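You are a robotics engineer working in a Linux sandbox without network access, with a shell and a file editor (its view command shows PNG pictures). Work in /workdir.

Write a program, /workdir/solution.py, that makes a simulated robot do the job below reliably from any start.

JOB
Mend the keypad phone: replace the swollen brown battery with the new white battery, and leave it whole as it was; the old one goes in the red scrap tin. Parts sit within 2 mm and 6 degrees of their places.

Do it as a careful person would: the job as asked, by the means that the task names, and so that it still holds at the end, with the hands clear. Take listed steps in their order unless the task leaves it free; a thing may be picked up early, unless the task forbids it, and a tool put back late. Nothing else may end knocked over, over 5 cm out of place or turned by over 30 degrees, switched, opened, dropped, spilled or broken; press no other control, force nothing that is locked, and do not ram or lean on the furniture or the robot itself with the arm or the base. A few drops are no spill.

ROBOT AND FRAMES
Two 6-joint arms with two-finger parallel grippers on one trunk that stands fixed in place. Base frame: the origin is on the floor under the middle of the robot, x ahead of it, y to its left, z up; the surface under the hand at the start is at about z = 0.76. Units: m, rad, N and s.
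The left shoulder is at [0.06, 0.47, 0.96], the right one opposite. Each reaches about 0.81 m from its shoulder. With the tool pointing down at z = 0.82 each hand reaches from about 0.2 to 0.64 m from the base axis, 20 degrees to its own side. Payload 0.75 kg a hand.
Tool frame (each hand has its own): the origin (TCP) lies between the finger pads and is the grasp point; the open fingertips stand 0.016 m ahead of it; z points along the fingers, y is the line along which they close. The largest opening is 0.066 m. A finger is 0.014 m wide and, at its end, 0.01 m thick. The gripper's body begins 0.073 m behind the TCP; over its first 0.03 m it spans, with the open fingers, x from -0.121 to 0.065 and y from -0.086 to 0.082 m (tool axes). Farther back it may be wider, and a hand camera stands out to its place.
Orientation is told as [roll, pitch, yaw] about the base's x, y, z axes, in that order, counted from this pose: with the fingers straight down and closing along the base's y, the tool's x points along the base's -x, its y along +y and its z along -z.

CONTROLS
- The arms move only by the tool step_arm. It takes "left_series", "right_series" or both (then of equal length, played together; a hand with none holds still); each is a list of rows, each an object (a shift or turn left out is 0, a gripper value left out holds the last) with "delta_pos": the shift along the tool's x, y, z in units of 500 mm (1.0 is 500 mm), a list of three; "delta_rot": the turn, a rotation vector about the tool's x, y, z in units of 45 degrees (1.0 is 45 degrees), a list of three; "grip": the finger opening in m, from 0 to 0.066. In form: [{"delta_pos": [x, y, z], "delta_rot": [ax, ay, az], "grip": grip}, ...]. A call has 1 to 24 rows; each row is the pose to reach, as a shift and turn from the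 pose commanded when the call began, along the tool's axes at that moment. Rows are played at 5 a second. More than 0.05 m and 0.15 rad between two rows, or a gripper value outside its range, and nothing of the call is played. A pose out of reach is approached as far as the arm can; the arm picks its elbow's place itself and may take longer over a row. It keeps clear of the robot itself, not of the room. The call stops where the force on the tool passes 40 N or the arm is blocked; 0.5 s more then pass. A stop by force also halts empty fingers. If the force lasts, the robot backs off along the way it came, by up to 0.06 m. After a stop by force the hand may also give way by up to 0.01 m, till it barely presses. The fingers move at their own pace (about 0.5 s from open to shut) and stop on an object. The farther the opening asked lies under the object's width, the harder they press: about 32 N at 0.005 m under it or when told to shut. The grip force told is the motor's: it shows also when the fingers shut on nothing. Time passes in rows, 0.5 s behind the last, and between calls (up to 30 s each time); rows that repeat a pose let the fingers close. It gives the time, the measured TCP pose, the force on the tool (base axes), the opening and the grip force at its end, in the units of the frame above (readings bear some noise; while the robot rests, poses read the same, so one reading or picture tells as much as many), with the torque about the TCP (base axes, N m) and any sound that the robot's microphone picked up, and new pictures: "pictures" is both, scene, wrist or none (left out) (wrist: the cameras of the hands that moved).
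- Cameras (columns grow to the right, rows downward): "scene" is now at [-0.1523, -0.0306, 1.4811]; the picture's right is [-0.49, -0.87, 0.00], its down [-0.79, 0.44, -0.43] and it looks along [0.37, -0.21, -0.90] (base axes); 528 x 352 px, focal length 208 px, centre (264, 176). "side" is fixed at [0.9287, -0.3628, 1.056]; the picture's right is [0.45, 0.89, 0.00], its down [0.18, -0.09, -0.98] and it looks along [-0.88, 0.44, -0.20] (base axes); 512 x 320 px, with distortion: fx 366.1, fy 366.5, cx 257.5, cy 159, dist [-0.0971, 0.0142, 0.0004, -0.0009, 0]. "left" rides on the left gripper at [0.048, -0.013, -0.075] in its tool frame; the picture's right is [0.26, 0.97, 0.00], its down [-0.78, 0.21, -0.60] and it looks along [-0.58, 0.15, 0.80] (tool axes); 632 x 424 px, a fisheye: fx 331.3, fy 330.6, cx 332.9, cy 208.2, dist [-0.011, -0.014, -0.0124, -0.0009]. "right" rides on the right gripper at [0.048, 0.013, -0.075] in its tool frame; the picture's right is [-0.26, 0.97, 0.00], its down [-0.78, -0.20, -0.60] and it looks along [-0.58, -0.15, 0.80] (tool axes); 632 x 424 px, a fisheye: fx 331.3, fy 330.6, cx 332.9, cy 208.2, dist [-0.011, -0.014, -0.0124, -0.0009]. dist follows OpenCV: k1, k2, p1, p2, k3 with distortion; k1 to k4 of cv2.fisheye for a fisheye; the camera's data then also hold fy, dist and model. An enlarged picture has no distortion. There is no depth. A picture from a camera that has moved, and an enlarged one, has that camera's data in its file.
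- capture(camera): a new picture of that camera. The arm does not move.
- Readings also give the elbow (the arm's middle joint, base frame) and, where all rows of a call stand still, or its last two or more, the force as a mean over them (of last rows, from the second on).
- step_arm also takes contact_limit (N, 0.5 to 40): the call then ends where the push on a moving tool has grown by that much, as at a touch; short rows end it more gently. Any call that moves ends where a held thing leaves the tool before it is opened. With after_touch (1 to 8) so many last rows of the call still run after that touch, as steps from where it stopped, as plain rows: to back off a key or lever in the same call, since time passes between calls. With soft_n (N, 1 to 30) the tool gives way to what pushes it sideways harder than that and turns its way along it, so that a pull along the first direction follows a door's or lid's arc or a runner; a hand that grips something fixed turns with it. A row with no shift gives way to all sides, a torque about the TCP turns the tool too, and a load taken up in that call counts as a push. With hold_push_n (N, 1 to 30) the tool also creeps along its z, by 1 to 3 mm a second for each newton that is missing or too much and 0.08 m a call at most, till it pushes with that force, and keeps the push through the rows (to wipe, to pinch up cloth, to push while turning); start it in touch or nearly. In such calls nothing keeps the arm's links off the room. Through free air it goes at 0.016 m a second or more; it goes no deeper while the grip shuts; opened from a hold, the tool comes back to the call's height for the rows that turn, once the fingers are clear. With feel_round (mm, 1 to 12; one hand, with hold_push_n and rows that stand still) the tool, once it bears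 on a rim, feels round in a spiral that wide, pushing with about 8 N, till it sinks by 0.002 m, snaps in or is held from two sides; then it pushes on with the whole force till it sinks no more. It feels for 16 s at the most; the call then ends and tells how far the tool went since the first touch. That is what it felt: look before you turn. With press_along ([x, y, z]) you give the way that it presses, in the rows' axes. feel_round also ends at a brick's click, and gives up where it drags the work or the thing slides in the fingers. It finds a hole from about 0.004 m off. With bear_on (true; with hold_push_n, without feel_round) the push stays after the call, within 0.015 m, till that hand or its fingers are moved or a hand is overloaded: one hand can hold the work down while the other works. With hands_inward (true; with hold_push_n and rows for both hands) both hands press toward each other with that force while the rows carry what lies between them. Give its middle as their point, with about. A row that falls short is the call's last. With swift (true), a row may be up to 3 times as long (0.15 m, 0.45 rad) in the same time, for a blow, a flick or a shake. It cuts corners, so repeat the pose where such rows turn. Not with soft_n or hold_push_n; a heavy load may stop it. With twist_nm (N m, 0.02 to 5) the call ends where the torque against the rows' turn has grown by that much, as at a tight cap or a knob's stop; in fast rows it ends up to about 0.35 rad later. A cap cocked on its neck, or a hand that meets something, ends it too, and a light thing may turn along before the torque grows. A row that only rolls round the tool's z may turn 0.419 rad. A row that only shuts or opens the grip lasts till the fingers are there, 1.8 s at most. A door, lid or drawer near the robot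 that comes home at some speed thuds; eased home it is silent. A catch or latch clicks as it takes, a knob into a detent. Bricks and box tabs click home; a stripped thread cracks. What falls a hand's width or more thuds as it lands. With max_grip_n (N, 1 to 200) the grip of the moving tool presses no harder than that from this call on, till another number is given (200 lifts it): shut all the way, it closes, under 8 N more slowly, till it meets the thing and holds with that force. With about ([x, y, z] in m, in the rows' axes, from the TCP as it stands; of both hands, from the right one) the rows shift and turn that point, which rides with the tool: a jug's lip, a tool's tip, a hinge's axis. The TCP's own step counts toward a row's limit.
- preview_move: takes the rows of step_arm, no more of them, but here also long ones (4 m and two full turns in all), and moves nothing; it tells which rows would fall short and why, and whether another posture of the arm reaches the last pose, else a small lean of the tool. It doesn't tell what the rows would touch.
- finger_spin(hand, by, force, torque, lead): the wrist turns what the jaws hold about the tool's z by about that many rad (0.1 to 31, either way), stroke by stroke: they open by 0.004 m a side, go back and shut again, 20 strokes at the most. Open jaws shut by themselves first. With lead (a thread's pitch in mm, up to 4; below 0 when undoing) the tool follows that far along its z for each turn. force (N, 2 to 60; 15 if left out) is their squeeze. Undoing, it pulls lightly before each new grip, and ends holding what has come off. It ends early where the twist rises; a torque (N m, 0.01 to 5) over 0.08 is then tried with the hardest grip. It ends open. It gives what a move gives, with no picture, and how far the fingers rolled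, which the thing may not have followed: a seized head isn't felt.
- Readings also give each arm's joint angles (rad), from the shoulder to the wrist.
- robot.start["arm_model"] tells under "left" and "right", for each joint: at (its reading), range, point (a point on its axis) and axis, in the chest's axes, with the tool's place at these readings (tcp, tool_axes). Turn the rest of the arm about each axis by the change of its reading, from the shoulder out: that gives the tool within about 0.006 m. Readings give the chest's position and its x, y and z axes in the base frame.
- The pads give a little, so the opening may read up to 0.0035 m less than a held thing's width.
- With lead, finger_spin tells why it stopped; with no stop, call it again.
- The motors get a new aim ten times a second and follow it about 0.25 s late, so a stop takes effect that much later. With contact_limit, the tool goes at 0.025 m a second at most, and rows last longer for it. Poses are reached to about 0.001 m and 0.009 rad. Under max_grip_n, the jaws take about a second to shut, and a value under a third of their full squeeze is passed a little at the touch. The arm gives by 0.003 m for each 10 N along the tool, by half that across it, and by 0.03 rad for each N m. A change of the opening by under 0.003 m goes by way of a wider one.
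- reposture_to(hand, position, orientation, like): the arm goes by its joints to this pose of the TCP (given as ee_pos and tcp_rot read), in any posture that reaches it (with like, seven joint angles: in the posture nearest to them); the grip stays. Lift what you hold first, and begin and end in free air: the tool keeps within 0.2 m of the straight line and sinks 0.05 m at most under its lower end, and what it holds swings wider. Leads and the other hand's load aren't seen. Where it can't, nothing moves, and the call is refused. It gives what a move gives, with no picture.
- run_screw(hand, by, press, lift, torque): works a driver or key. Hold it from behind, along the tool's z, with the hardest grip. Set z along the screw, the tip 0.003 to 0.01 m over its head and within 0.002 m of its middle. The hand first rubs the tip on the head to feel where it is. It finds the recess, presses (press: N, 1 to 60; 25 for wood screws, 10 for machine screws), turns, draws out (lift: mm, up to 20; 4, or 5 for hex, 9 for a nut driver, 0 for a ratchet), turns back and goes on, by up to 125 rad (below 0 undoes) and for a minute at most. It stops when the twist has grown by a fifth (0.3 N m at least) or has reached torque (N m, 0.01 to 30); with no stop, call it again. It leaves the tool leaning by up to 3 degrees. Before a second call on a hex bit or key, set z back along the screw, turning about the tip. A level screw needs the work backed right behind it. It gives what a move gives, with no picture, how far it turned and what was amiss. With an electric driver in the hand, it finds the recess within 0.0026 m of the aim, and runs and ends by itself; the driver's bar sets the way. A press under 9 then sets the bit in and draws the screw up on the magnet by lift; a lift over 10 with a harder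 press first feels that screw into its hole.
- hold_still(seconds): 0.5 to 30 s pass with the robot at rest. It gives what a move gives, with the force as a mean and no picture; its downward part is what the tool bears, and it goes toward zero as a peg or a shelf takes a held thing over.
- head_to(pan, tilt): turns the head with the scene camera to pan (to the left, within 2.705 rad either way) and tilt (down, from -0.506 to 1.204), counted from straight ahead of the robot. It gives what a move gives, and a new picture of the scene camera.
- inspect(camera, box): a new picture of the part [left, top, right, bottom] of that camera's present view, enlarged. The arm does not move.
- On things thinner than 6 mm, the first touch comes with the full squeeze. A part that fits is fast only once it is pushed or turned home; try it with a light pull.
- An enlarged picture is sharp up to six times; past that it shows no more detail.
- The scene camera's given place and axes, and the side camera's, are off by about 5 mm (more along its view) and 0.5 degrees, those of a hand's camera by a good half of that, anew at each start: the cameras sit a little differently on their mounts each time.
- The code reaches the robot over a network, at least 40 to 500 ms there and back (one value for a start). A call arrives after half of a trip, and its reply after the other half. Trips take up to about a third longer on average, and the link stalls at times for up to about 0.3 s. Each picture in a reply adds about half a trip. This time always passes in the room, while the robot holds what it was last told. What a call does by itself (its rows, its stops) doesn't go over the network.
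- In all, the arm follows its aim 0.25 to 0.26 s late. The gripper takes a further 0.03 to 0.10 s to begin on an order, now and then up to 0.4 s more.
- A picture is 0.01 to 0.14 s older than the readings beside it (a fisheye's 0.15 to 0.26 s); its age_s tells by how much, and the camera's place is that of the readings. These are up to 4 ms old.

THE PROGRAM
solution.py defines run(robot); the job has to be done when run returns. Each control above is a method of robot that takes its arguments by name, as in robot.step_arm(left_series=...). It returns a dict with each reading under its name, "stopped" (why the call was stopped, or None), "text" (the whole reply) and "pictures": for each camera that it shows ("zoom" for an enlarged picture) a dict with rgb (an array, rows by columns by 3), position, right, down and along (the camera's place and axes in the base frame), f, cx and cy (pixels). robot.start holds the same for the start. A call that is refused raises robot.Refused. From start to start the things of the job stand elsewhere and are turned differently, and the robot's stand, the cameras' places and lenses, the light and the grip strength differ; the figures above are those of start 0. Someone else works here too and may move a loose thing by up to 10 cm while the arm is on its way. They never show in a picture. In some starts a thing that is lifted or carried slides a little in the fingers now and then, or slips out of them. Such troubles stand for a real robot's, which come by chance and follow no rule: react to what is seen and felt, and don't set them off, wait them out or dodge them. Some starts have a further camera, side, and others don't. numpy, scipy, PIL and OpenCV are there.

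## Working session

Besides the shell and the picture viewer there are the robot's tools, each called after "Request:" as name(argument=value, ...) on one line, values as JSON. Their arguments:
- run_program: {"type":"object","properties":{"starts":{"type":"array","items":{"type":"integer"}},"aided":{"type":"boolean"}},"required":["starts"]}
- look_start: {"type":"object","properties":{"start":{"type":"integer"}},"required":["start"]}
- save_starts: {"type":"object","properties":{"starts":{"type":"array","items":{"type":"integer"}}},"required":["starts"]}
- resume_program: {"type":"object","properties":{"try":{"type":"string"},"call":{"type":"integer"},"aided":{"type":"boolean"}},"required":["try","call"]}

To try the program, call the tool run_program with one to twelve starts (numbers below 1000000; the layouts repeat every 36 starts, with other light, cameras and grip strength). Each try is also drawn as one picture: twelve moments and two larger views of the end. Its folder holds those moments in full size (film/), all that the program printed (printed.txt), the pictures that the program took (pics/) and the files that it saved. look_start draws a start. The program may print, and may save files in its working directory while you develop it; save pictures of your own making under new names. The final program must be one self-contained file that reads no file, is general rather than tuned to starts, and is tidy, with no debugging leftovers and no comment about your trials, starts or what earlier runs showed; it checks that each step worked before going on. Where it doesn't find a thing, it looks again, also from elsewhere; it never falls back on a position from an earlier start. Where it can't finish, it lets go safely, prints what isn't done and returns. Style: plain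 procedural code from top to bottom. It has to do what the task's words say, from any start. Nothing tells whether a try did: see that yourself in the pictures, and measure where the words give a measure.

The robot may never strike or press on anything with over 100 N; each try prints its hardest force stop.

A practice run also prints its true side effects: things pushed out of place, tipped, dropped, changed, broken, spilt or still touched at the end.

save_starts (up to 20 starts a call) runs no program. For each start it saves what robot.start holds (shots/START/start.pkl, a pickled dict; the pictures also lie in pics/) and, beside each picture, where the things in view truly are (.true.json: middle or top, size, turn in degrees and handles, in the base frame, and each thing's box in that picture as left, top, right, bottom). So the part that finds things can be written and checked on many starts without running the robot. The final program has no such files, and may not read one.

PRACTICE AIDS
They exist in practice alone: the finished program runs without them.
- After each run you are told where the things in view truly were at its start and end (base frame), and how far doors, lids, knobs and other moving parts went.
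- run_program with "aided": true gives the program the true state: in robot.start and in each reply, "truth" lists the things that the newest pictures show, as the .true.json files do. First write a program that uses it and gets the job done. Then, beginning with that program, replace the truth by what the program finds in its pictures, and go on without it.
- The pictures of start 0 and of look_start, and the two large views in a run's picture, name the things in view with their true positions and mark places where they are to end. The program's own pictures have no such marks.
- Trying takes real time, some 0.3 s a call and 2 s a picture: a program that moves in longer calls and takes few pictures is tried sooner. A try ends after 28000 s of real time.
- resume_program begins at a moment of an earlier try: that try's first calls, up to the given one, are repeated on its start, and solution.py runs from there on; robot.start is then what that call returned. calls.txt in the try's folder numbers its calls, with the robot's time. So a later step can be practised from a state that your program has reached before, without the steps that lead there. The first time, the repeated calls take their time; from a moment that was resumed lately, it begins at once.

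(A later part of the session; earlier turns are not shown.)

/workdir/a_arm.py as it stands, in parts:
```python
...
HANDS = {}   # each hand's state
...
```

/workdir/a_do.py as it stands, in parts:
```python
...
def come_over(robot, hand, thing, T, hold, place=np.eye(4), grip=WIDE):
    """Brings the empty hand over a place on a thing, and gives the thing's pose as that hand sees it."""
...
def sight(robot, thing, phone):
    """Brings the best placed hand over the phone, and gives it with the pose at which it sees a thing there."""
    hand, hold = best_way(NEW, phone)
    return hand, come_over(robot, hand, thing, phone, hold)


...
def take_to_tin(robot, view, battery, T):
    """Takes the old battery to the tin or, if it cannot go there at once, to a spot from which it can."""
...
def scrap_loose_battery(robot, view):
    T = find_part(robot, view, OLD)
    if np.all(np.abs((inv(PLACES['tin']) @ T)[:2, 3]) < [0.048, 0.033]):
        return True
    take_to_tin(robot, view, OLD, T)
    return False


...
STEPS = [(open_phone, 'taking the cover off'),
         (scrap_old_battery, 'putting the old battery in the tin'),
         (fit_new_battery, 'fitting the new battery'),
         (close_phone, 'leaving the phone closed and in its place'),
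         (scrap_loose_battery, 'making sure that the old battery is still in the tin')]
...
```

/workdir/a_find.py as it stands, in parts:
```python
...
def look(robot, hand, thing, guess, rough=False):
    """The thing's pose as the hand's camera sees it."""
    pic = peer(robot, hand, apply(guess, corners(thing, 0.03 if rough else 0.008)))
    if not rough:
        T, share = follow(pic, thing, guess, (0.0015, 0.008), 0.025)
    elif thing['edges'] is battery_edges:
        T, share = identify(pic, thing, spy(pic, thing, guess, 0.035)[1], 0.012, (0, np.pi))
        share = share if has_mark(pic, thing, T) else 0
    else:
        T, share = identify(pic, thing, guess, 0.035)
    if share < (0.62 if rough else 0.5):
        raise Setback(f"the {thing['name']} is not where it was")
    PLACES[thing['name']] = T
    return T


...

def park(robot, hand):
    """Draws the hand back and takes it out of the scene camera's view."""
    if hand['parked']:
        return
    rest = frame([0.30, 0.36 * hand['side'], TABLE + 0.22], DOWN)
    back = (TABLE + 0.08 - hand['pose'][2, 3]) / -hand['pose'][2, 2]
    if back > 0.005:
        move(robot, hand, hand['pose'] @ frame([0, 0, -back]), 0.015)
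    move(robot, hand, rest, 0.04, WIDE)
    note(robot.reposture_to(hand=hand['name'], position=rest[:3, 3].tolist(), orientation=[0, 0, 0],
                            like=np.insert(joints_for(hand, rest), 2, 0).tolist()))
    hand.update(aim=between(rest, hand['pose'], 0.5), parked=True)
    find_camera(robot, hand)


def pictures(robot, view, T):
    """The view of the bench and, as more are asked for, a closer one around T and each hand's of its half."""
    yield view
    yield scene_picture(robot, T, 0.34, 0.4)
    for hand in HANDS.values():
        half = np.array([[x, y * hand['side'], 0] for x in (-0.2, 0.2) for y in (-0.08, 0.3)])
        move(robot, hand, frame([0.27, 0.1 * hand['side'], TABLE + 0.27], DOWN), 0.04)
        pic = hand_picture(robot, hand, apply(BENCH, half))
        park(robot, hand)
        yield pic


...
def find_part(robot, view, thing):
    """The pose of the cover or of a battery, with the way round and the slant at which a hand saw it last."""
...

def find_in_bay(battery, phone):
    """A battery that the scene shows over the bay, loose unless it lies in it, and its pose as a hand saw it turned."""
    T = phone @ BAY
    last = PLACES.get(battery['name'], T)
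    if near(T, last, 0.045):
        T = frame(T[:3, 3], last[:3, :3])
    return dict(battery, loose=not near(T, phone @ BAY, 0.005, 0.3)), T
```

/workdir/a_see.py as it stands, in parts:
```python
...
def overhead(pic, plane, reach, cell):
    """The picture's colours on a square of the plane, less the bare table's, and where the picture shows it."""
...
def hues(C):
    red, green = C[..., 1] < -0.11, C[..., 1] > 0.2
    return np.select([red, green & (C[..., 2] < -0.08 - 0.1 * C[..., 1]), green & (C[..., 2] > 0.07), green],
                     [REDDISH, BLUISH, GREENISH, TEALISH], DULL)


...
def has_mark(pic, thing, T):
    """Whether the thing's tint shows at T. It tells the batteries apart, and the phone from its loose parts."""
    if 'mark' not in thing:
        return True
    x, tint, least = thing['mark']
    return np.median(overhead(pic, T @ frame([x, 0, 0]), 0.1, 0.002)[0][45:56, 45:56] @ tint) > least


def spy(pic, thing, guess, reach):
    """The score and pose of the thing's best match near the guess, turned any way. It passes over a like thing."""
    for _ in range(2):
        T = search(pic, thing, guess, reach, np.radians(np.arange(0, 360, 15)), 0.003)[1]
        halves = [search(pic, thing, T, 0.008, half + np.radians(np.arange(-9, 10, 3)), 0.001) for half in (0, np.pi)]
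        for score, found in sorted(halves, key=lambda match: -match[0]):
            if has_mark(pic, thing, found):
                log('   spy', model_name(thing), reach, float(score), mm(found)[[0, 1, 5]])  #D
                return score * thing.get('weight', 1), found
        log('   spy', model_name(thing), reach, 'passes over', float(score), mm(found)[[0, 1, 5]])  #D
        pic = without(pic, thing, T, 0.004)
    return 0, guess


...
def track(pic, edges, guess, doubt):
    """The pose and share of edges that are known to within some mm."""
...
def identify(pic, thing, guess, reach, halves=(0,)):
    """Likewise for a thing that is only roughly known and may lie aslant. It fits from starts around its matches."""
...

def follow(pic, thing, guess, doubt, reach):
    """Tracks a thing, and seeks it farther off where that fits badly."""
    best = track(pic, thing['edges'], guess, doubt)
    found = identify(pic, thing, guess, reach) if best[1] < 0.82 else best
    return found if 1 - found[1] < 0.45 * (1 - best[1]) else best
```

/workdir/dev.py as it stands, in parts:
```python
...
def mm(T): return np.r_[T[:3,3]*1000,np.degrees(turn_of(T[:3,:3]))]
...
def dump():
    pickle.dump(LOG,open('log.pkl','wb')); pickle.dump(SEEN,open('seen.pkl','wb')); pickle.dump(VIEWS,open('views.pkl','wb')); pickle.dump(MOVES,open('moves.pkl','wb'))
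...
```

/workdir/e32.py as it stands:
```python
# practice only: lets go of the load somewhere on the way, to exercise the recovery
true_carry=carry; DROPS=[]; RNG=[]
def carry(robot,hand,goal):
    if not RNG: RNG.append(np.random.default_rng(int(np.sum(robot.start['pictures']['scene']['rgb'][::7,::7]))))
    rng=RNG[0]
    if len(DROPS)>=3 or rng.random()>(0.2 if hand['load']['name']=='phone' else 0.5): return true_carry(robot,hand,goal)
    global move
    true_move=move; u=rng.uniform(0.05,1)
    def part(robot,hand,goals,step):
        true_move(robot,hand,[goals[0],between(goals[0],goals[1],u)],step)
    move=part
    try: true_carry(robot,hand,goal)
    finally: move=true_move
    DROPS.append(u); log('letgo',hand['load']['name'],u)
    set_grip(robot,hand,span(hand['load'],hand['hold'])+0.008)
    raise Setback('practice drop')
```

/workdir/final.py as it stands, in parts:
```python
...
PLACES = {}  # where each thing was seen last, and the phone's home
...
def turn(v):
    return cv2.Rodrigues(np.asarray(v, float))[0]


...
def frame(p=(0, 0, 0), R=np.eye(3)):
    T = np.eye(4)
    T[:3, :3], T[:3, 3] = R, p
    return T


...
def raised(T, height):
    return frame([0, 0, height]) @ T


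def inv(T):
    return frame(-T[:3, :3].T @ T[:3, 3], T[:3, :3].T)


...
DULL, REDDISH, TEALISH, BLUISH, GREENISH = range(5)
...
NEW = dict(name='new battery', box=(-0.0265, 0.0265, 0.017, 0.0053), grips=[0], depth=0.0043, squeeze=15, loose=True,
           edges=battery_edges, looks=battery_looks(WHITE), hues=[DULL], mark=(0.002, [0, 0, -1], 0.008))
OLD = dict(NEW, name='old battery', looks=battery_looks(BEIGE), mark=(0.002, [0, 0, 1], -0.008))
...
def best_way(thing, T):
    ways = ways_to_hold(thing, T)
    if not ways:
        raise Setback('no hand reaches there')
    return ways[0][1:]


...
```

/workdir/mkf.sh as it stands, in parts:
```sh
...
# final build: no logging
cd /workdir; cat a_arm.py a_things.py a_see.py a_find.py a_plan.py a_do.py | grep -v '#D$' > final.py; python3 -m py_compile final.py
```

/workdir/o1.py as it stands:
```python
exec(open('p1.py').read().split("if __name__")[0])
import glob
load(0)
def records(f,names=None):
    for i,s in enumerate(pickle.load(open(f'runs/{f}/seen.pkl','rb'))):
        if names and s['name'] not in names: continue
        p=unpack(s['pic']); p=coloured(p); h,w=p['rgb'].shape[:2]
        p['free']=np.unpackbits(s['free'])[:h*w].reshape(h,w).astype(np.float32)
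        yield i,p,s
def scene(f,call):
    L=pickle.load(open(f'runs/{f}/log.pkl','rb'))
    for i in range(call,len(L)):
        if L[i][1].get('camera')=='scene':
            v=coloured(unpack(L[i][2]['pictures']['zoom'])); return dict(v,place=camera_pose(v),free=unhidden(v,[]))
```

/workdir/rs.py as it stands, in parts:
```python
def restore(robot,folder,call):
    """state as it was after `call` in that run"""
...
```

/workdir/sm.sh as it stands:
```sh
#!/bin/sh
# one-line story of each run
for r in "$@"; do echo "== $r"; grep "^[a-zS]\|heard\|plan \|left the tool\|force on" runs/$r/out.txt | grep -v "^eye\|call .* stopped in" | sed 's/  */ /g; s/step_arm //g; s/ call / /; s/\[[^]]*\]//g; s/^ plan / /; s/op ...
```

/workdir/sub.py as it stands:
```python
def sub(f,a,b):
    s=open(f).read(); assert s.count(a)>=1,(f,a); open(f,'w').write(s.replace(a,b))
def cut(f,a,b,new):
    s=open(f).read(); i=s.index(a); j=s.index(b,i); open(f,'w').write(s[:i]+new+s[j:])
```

```bash
cd /workdir && export OMP_NUM_THREADS=1 && mkdir -p old/v9 && cp a_*.py old/v9/ && cat > ed.py <<'E'
from sub import sub
sub('a_see.py','''def follow(pic, thing, guess, doubt, reach):
    """Tracks a thing, and seeks it farther off where that fits badly."""
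    best = track(pic, thing['edges'], guess, doubt)
    found = identify(pic, thing, guess, reach) if best[1] < 0.82 else best
    return found if 1 - found[1] < 0.45 * (1 - best[1]) else best
''','''def second_guess(pic, thing, best, guess, reach, halves=(0,)):
    """Where the best fit so far is bad, seeks the thing around a guess, and takes what fits clearly better."""
    found = identify(pic, thing, guess, reach, halves) if best[1] < 0.82 else best
    return found if 1 - found[1] < 0.45 * (1 - best[1]) else best


def follow(pic, thing, guess, doubt, reach):
    return second_guess(pic, thing, track(pic, thing['edges'], guess, doubt), guess, reach)


def identify_battery(pic, battery, guess):
    """A battery may lie either way round and lean on something by one end. It has to show its own tint."""
    T = spy(pic, battery, guess, 0.035)[1]
    best = identify(pic, battery, T, 0.012, (0, np.pi))
    for lean in (0.5, -0.5):
        best = second_guess(pic, battery, best, raised(T, 0.011) @ frame(R=turn([0, lean, 0])), 0.02, (0, np.pi))
    return best if has_mark(pic, battery, best[0]) else (guess, 0)
''')
sub('a_see.py',"return score * thing.get('weight', 1), found","return score * thing.get('weight', 1) * pic.get('weight', 1), found")
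sub('a_find.py','''        T, share = identify(pic, thing, spy(pic, thing, guess, 0.035)[1], 0.012, (0, np.pi))
        share = share if has_mark(pic, thing, T) else 0
''','''        T, share = identify_battery(pic, thing, guess)
''')
sub('a_find.py','''    """The view of the bench and, as more are asked for, a closer one around T and each hand's of its half."""''',
'''    """The view of the bench and, as more are asked for, a closer one around T and each hand's, which count less."""''')
sub('a_find.py','''        park(robot, hand)
        yield pic
''','''        park(robot, hand)
        yield dict(pic, weight=0.85)
''')
sub('a_find.py','''def find_in_bay(''','''def is_scrapped(view):
    """Whether the old battery's beige, a third of its face or more, shows inside the tin's rim."""
    C = overhead(view, PLACES['tin'], 0.1, 0.002)[0][31:70, 24:77]
    return np.sum((hues(C) == DULL) & (C[..., 2] > 0)) > 150


def find_in_bay(''')
sub('a_do.py','''    T = find_part(robot, view, OLD)
    if np.all(np.abs((inv(PLACES['tin']) @ T)[:2, 3]) < [0.048, 0.033]):
        return True
    take_to_tin(robot, view, OLD, T)
''','''    if is_scrapped(view):
        return True
    take_to_tin(robot, view, OLD, find_part(robot, view, OLD))
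''')
sub('a_do.py','''    """Brings the best placed hand over the phone, and gives it with the pose at which it sees a thing there."""
    hand, hold = best_way(NEW, phone)
    return hand, come_over(robot, hand, thing, phone, hold)
''','''    """Brings the best placed hand over the phone. Gives it, and a thing's pose there as it is seen or else expected."""
    hand, hold = best_way(NEW, phone)
    try:
        return hand, come_over(robot, hand, thing, phone, hold)
    except Setback:
        return hand, phone
''')
E
python3 ed.py && ./mkf.sh && python3 unused.py; awk 'length>120' final.py; cat > q6.py <<'E'
exec(open('o1.py').read())
def log(*a): pass
for i,p,s in records('046_start50'):
    if i in (21,22,23,24,25,30,33):
        t0=time.time(); T,sh=identify_battery(p,OLD,s['guess']); print(i,round(sh,2),mm(T),round(time.time()-t0,1))
E
python3 q6.py; cat rs.py e33.py
```

```text
unused top ['run']
find_camera unused {'eye'} undefined set() shadows set()
sight unused {None} undefined set() shadows set()
21 0.36 [ 182.75 -117.33  767.64   -3.71   -0.34  -94.07] 4.7
22 0.87 [ 449.46 -185.43  780.5    32.9    17.51 -132.84] 3.3
23 0.87 [ 449.91 -184.82  780.42   32.94   17.56 -132.85] 3.3
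24 0.91 [ 449.17 -183.86  779.2    32.66   15.68 -132.13] 3.2
25 0.9 [ 449.31 -183.32  779.73   32.57   15.57 -132.17] 1.9
30 0.35 [184.83 -88.58 764.77  -1.44   1.98 174.17] 5.3
33 0.4 [192.88 -89.49 766.84  23.42   3.29 173.56] 5.1

def restore(robot,folder,call):
    """state as it was after `call` in that run"""
    old=pickle.load(open('/workdir/runs/%s/log.pkl'%folder,'rb'))
    rec=Rec(robot); rec.start=old[0][2]; set_up(rec)
    things={t['name']:t for t in (NEW,OLD,COVER,WHOLE)}
    for h,v in old[call+1][3].items(): HANDS[h].update(v,load=things.get(v['load']))
    note(robot.start)
    S=[s for s in pickle.load(open('/workdir/runs/%s/seen.pkl'%folder,'rb'))]
    for c,P in pickle.load(open('/workdir/runs/%s/views.pkl'%folder,'rb')):
        if c<=call+8: PLACES.update(P)
    return rec,old,S
def tru(robot,*names): return ' '.join('%s %s y%.0f t%.0f'%(n[:6],np.array(t['centre'])*1000,t['yaw'],t['tilt']) for n in names for k,t in robot.truth.items() if n in k and 'centre' in t)
# practice only: goes on from a moment of an earlier try at which a part lay out of the fingers' reach
def run(robot):
    global set_up, STEPS
    for folder,call,step in (('041_start48',135,0),('041_start52',221,3),('041_start41',130,0),('041_start51',205,3)):
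        old=pickle.load(open('/workdir/runs/%s/log.pkl'%folder,'rb'))
        if np.abs(np.array(old[call][2]['left_joint angles']+old[call][2]['right_joint angles'])-(robot.start['left_joint angles']+robot.start['right_joint angles'])).max()<0.08: break
    log('resuming',folder)
    rec,old,S=restore(robot,folder,call)
    set_up=lambda r:None; STEPS=STEPS[step:step+1]; MISSED.extend([COVER]*2)
    try: job(rec)
    finally: dump()
```

```bash
cd /workdir && cat mke.sh && sed -n 148,153p runs/046_start65/calls.txt | cut -c1-200; cat rs.py > e34.py; cat >> e34.py <<'E'
# practice only: goes on from the moment at which the new battery had slipped onto the phone
def run(robot):
    global set_up, STEPS
    rec,old,S=restore(robot,'046_start65',150)
    HANDS['right']['aim']=HANDS['right']['pose']
    set_up=lambda r:None; STEPS=STEPS[2:3]
    try: job(rec)
    finally: dump()
E
./mke.sh e34.py
```

```text
#!/bin/sh
cd /workdir; cat a_arm.py a_things.py a_see.py a_find.py a_plan.py a_do.py dev.py rs.py $1 > solution.py; python3 -m py_compile solution.py
148 373.3 s inspect
149 379.2 s step_arm
150 381.0 s step_arm
151 382.6 s step_arm
152 384.8 s step_arm
153 389.8 s step_arm
```

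Request:
resume_program(try="046_start65", call=150, aided=true)

```text
start 65: the program ran to its end; ended at 612 s after 92 calls; force stops 0; side effects: none; picture: runs/047_start65/film.png
truly, at the start (base frame, m): black keypad phone middle [0.455, -0.065, 0.768], turned -54.0 degrees; new white battery middle [0.293, 0.034, 0.763], turned -165.0 degrees; teal battery cover middle [0.44, -0.076, 0.772], turned -54.0 degrees; tin top [0.441, -0.195, 0.764], turned -95.0 degrees; red scrap tin middle [0.441, -0.195, 0.774], turned -95.0 degrees; battery rest middle [0.394, 0.057, 0.766], turned -89.0 degrees; soldering iron power button middle [0.675, -0.215, 0.796], slid to -0.0 (shut 0.0, open 0.002); power bank button middle [0.664, -0.145, 0.779], slid to -0.0 (shut 0.0, open 0.002); cordless soldering iron middle [0.743, -0.215, 0.786], turned 0.0 degrees; soldering iron rest middle [0.724, -0.215, 0.774], turned 0.0 degrees; charging board middle [0.6, -0.01, 0.763], turned -86.0 degrees
truly, at the end (base frame, m): black keypad phone middle [0.438, -0.059, 0.768], turned 0.0 degrees; new white battery middle [0.439, -0.079, 0.77], turned 0.0 degrees; teal battery cover middle [0.332, -0.08, 0.764], turned 25.0 degrees; swollen brown battery middle [0.441, -0.191, 0.767], turned -26.0 degrees; tin top [0.441, -0.195, 0.764], turned -95.0 degrees; red scrap tin middle [0.441, -0.195, 0.774], turned -95.0 degrees; red opened phone middle [0.585, 0.32, 0.764], turned -90.0 degrees; battery rest middle [0.394, 0.057, 0.766], turned -89.0 degrees; soldering iron power button middle [0.675, -0.215, 0.796], slid to -0.0 (shut 0.0, open 0.002)
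truly, parts that move: soldering iron power button slides from 0 (shut) to 2 (open) mm: -0 at the start, -0 to -0 on the way, -0 at the end; power bank button slides from 0 (shut) to 2 (open) mm: -0 at the start, -0 to -0 on the way, -0 at the end; charger power button slides from 0 (shut) to 2 (open) mm: -0 at the start, -0 to -0 on the way, -0 at the end; charger lid turns from 0 (shut) to 105 (open) degrees: -0 at the start, -0 to -0 on the way, -0 at the end; hot plate dial turns from -50 (shut) to 50 (open) degrees: -50 at the start, -50 to -50 on the way, -50 at the end
The phone is mended.
```

```bash
cd /workdir && ./sm.sh 047_start65; grep -v "spy" runs/047_start65/out.txt | grep -v "truth [trs]" | cut -c1-170 | head -70; ./mke.sh e32.py
```

```text
== 047_start65
FIT 0; new stop 1.746 Rn-0.00 ;FIT 50; new stop 0.403 Rn-0.00  direct 0.01 Rn-0.00;FIT 80;
fit_new_battery call 0
      truth black keypad phone [0.438, -0.06, 0.768] 90.0 0
      truth new white battery [0.422, -0.069, 0.774] 77.0 0
      truth black keypad phone [0.438, -0.06, 0.768] 90.0 0
      truth new white battery [0.422, -0.069, 0.774] 77.0 0
   seen 0 call 17 open_edges 0.318 d [ 9.9   8.95 -7.65 -4.91 -0.22 -6.11]
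   seen 1 call 19 open_edges 0.238 d [ 1.42  0.3   0.48 -0.21 -0.11  0.97]
   seen 2 call 19 face_edges 0.245 d [ 1.18 -1.79  0.99  1.17 -0.01  0.1 ]
   sits [ 1.18 -1.79  0.99  1.17 -0.01  0.1 ] 0.238 0.245
      truth black keypad phone [0.438, -0.06, 0.768] 90.0 0
      truth new white battery [0.422, -0.069, 0.774] 77.0 0
   plan new battery stop 1.746 right n-0.00 [ 320.   -195.     79.07]
   seen 3 call 34 BATT 0.942 d [-4.07 -0.47  5.36 -0.44 -1.47 -1.63]
   seen 4 call 36 BATT 0.934 d [-0.69 -0.86  0.46  0.2   0.05  0.06]
   close right 0.028 [-1.98 -1.38 -0.12 -0.48  0.3  -0.17]
   seen 5 call 38 BATT 0.92 d [ 0.08 -0.11 -0.37  0.05  0.12 -0.03]
   close right 0.014 [-0.78 -0.49  0.52  0.09  0.03 -0.08]
   seen 6 call 40 BATT 0.854 d [ 0.44 -0.63  0.41 -0.11 -0.36 -0.07]
   close right 0 [-0.02  0.05 -1.45 -0.16  0.12  0.34]
   seen 7 call 42 BATT 0.869 d [ 0.02  0.21 -0.34 -0.03 -0.21 -0.05]
   close right (0.016, 0) [-0.91  0.46  0.51 -0.24  0.33 -0.02]
   seen 8 call 45 BATT 0.864 d [-0.56 -0.05 -0.5   0.19 -0.27 -0.37]
   lag 0.008 3.611 [0.6, -1.2, 4.7]
   lag 0.014 8.468 [-3.2, -2.0, 14.2]
fit_new_battery call 50
      truth black keypad phone [0.438, -0.06, 0.768] 90.0 0
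      truth new white battery [0.312, -0.18, 0.763] 82.0 0
   plan new battery stop 0.403 right n-0.00 [290.    -0.    59.57] direct 0.01 right n-0.00
   seen 9 call 58 EMPTY 0.88 d [ 8.94  3.22  2.22  1.24 -0.53 -2.57]
   seen 10 call 60 BATT 0.993 d [-1.73  0.45  1.3   1.27 -0.65  0.43]
   seen 11 call 62 BATT 1.0 d [-0.45 -0.1   0.3  -0.02  0.15 -0.13]
   close right 0.028 [ 1.04  1.99  1.29  0.15 -0.22 -0.  ]
   seen 12 call 64 BATT 1.0 d [-0.07 -0.63  0.06 -0.03 -0.04 -0.06]
   close right 0.014 [ 1.23  0.87  0.4   0.02 -0.2   0.1 ]
   seen 13 call 66 BATT 0.985 d [-0.11 -0.03  0.06 -0.02  0.1   0.09]
   close right 0 [-1.41 -2.48  1.6  -0.12  0.03  0.39]
   seen 14 call 68 BATT 0.985 d [-0.79  0.16 -0.36  0.02  0.11 -0.01]
   close right (0.016, 0) [-0.64 -0.61 -0.43 -0.06  0.19  0.15]
   seen 15 call 71 BATT 0.964 d [ 0.44 -0.07  0.49 -0.31  0.3  -0.37]
   seen 16 call 73 BATT 0.708 d [-1.05  0.1  -2.03  0.86 -1.53  0.66]
   seen 17 call 73 BATT 0.866 d [-0.02  0.01 -2.68  0.18  0.35  0.25]
   seen 18 call 75 BATT 1.0 d [ 0.94 -0.1  -0.57 -0.63  1.91 -0.41]
   seen 19 call 75 EMPTY 0.956 d [ 0.74 -0.68 -0.15  0.02  0.09 -0.09]
   close right (0.025500000000000002, 0.0115) [ 1.9   1.23 -1.76 -1.42 -0.82 -0.07]
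   seen 20 call 77 BATT 1.0 d [ 0.05 -0.01 -0.04 -0.01  0.02 -0.02]
   seen 21 call 77 EMPTY 0.962 d [-0.94 -0.11 -0.9   0.03  0.   -0.06]
   close right (0.025500000000000002, 0.0115) [ 1.04 -0.32  1.8  -0.06  0.18  0.09]
   seen 22 call 79 BATT 1.0 d [-0.02 -0.01 -0.02  0.1  -0.35  0.04]
   seen 23 call 79 EMPTY 0.926 d [ 0.75 -1.65  0.05 -0.23 -0.15 -0.08]
   seated [-0.36 -0.53  0.71 -0.02 -0.65  0.15]
fit_new_battery call 80
      truth black keypad phone [0.438, -0.059, 0.768] 90.0 0
      truth new white battery [0.439, -0.079, 0.77] 90.0 0
   seen 24 call 88 open_edges 0.86 d [ 8.76  3.11  3.12  1.4  -0.75 -2.58]
   seen 25 call 90 open_edges 0.86 d [-0.04  1.38 -0.86  0.15  0.05  0.08]
   seen 26 call 90 face_edges 1.0 d [ 0.59 -0.52 -0.3   0.14 -1.03  0.05]
   sits [ 0.59 -0.52 -0.3   0.14 -1.03  0.05] 0.86 1.0
```

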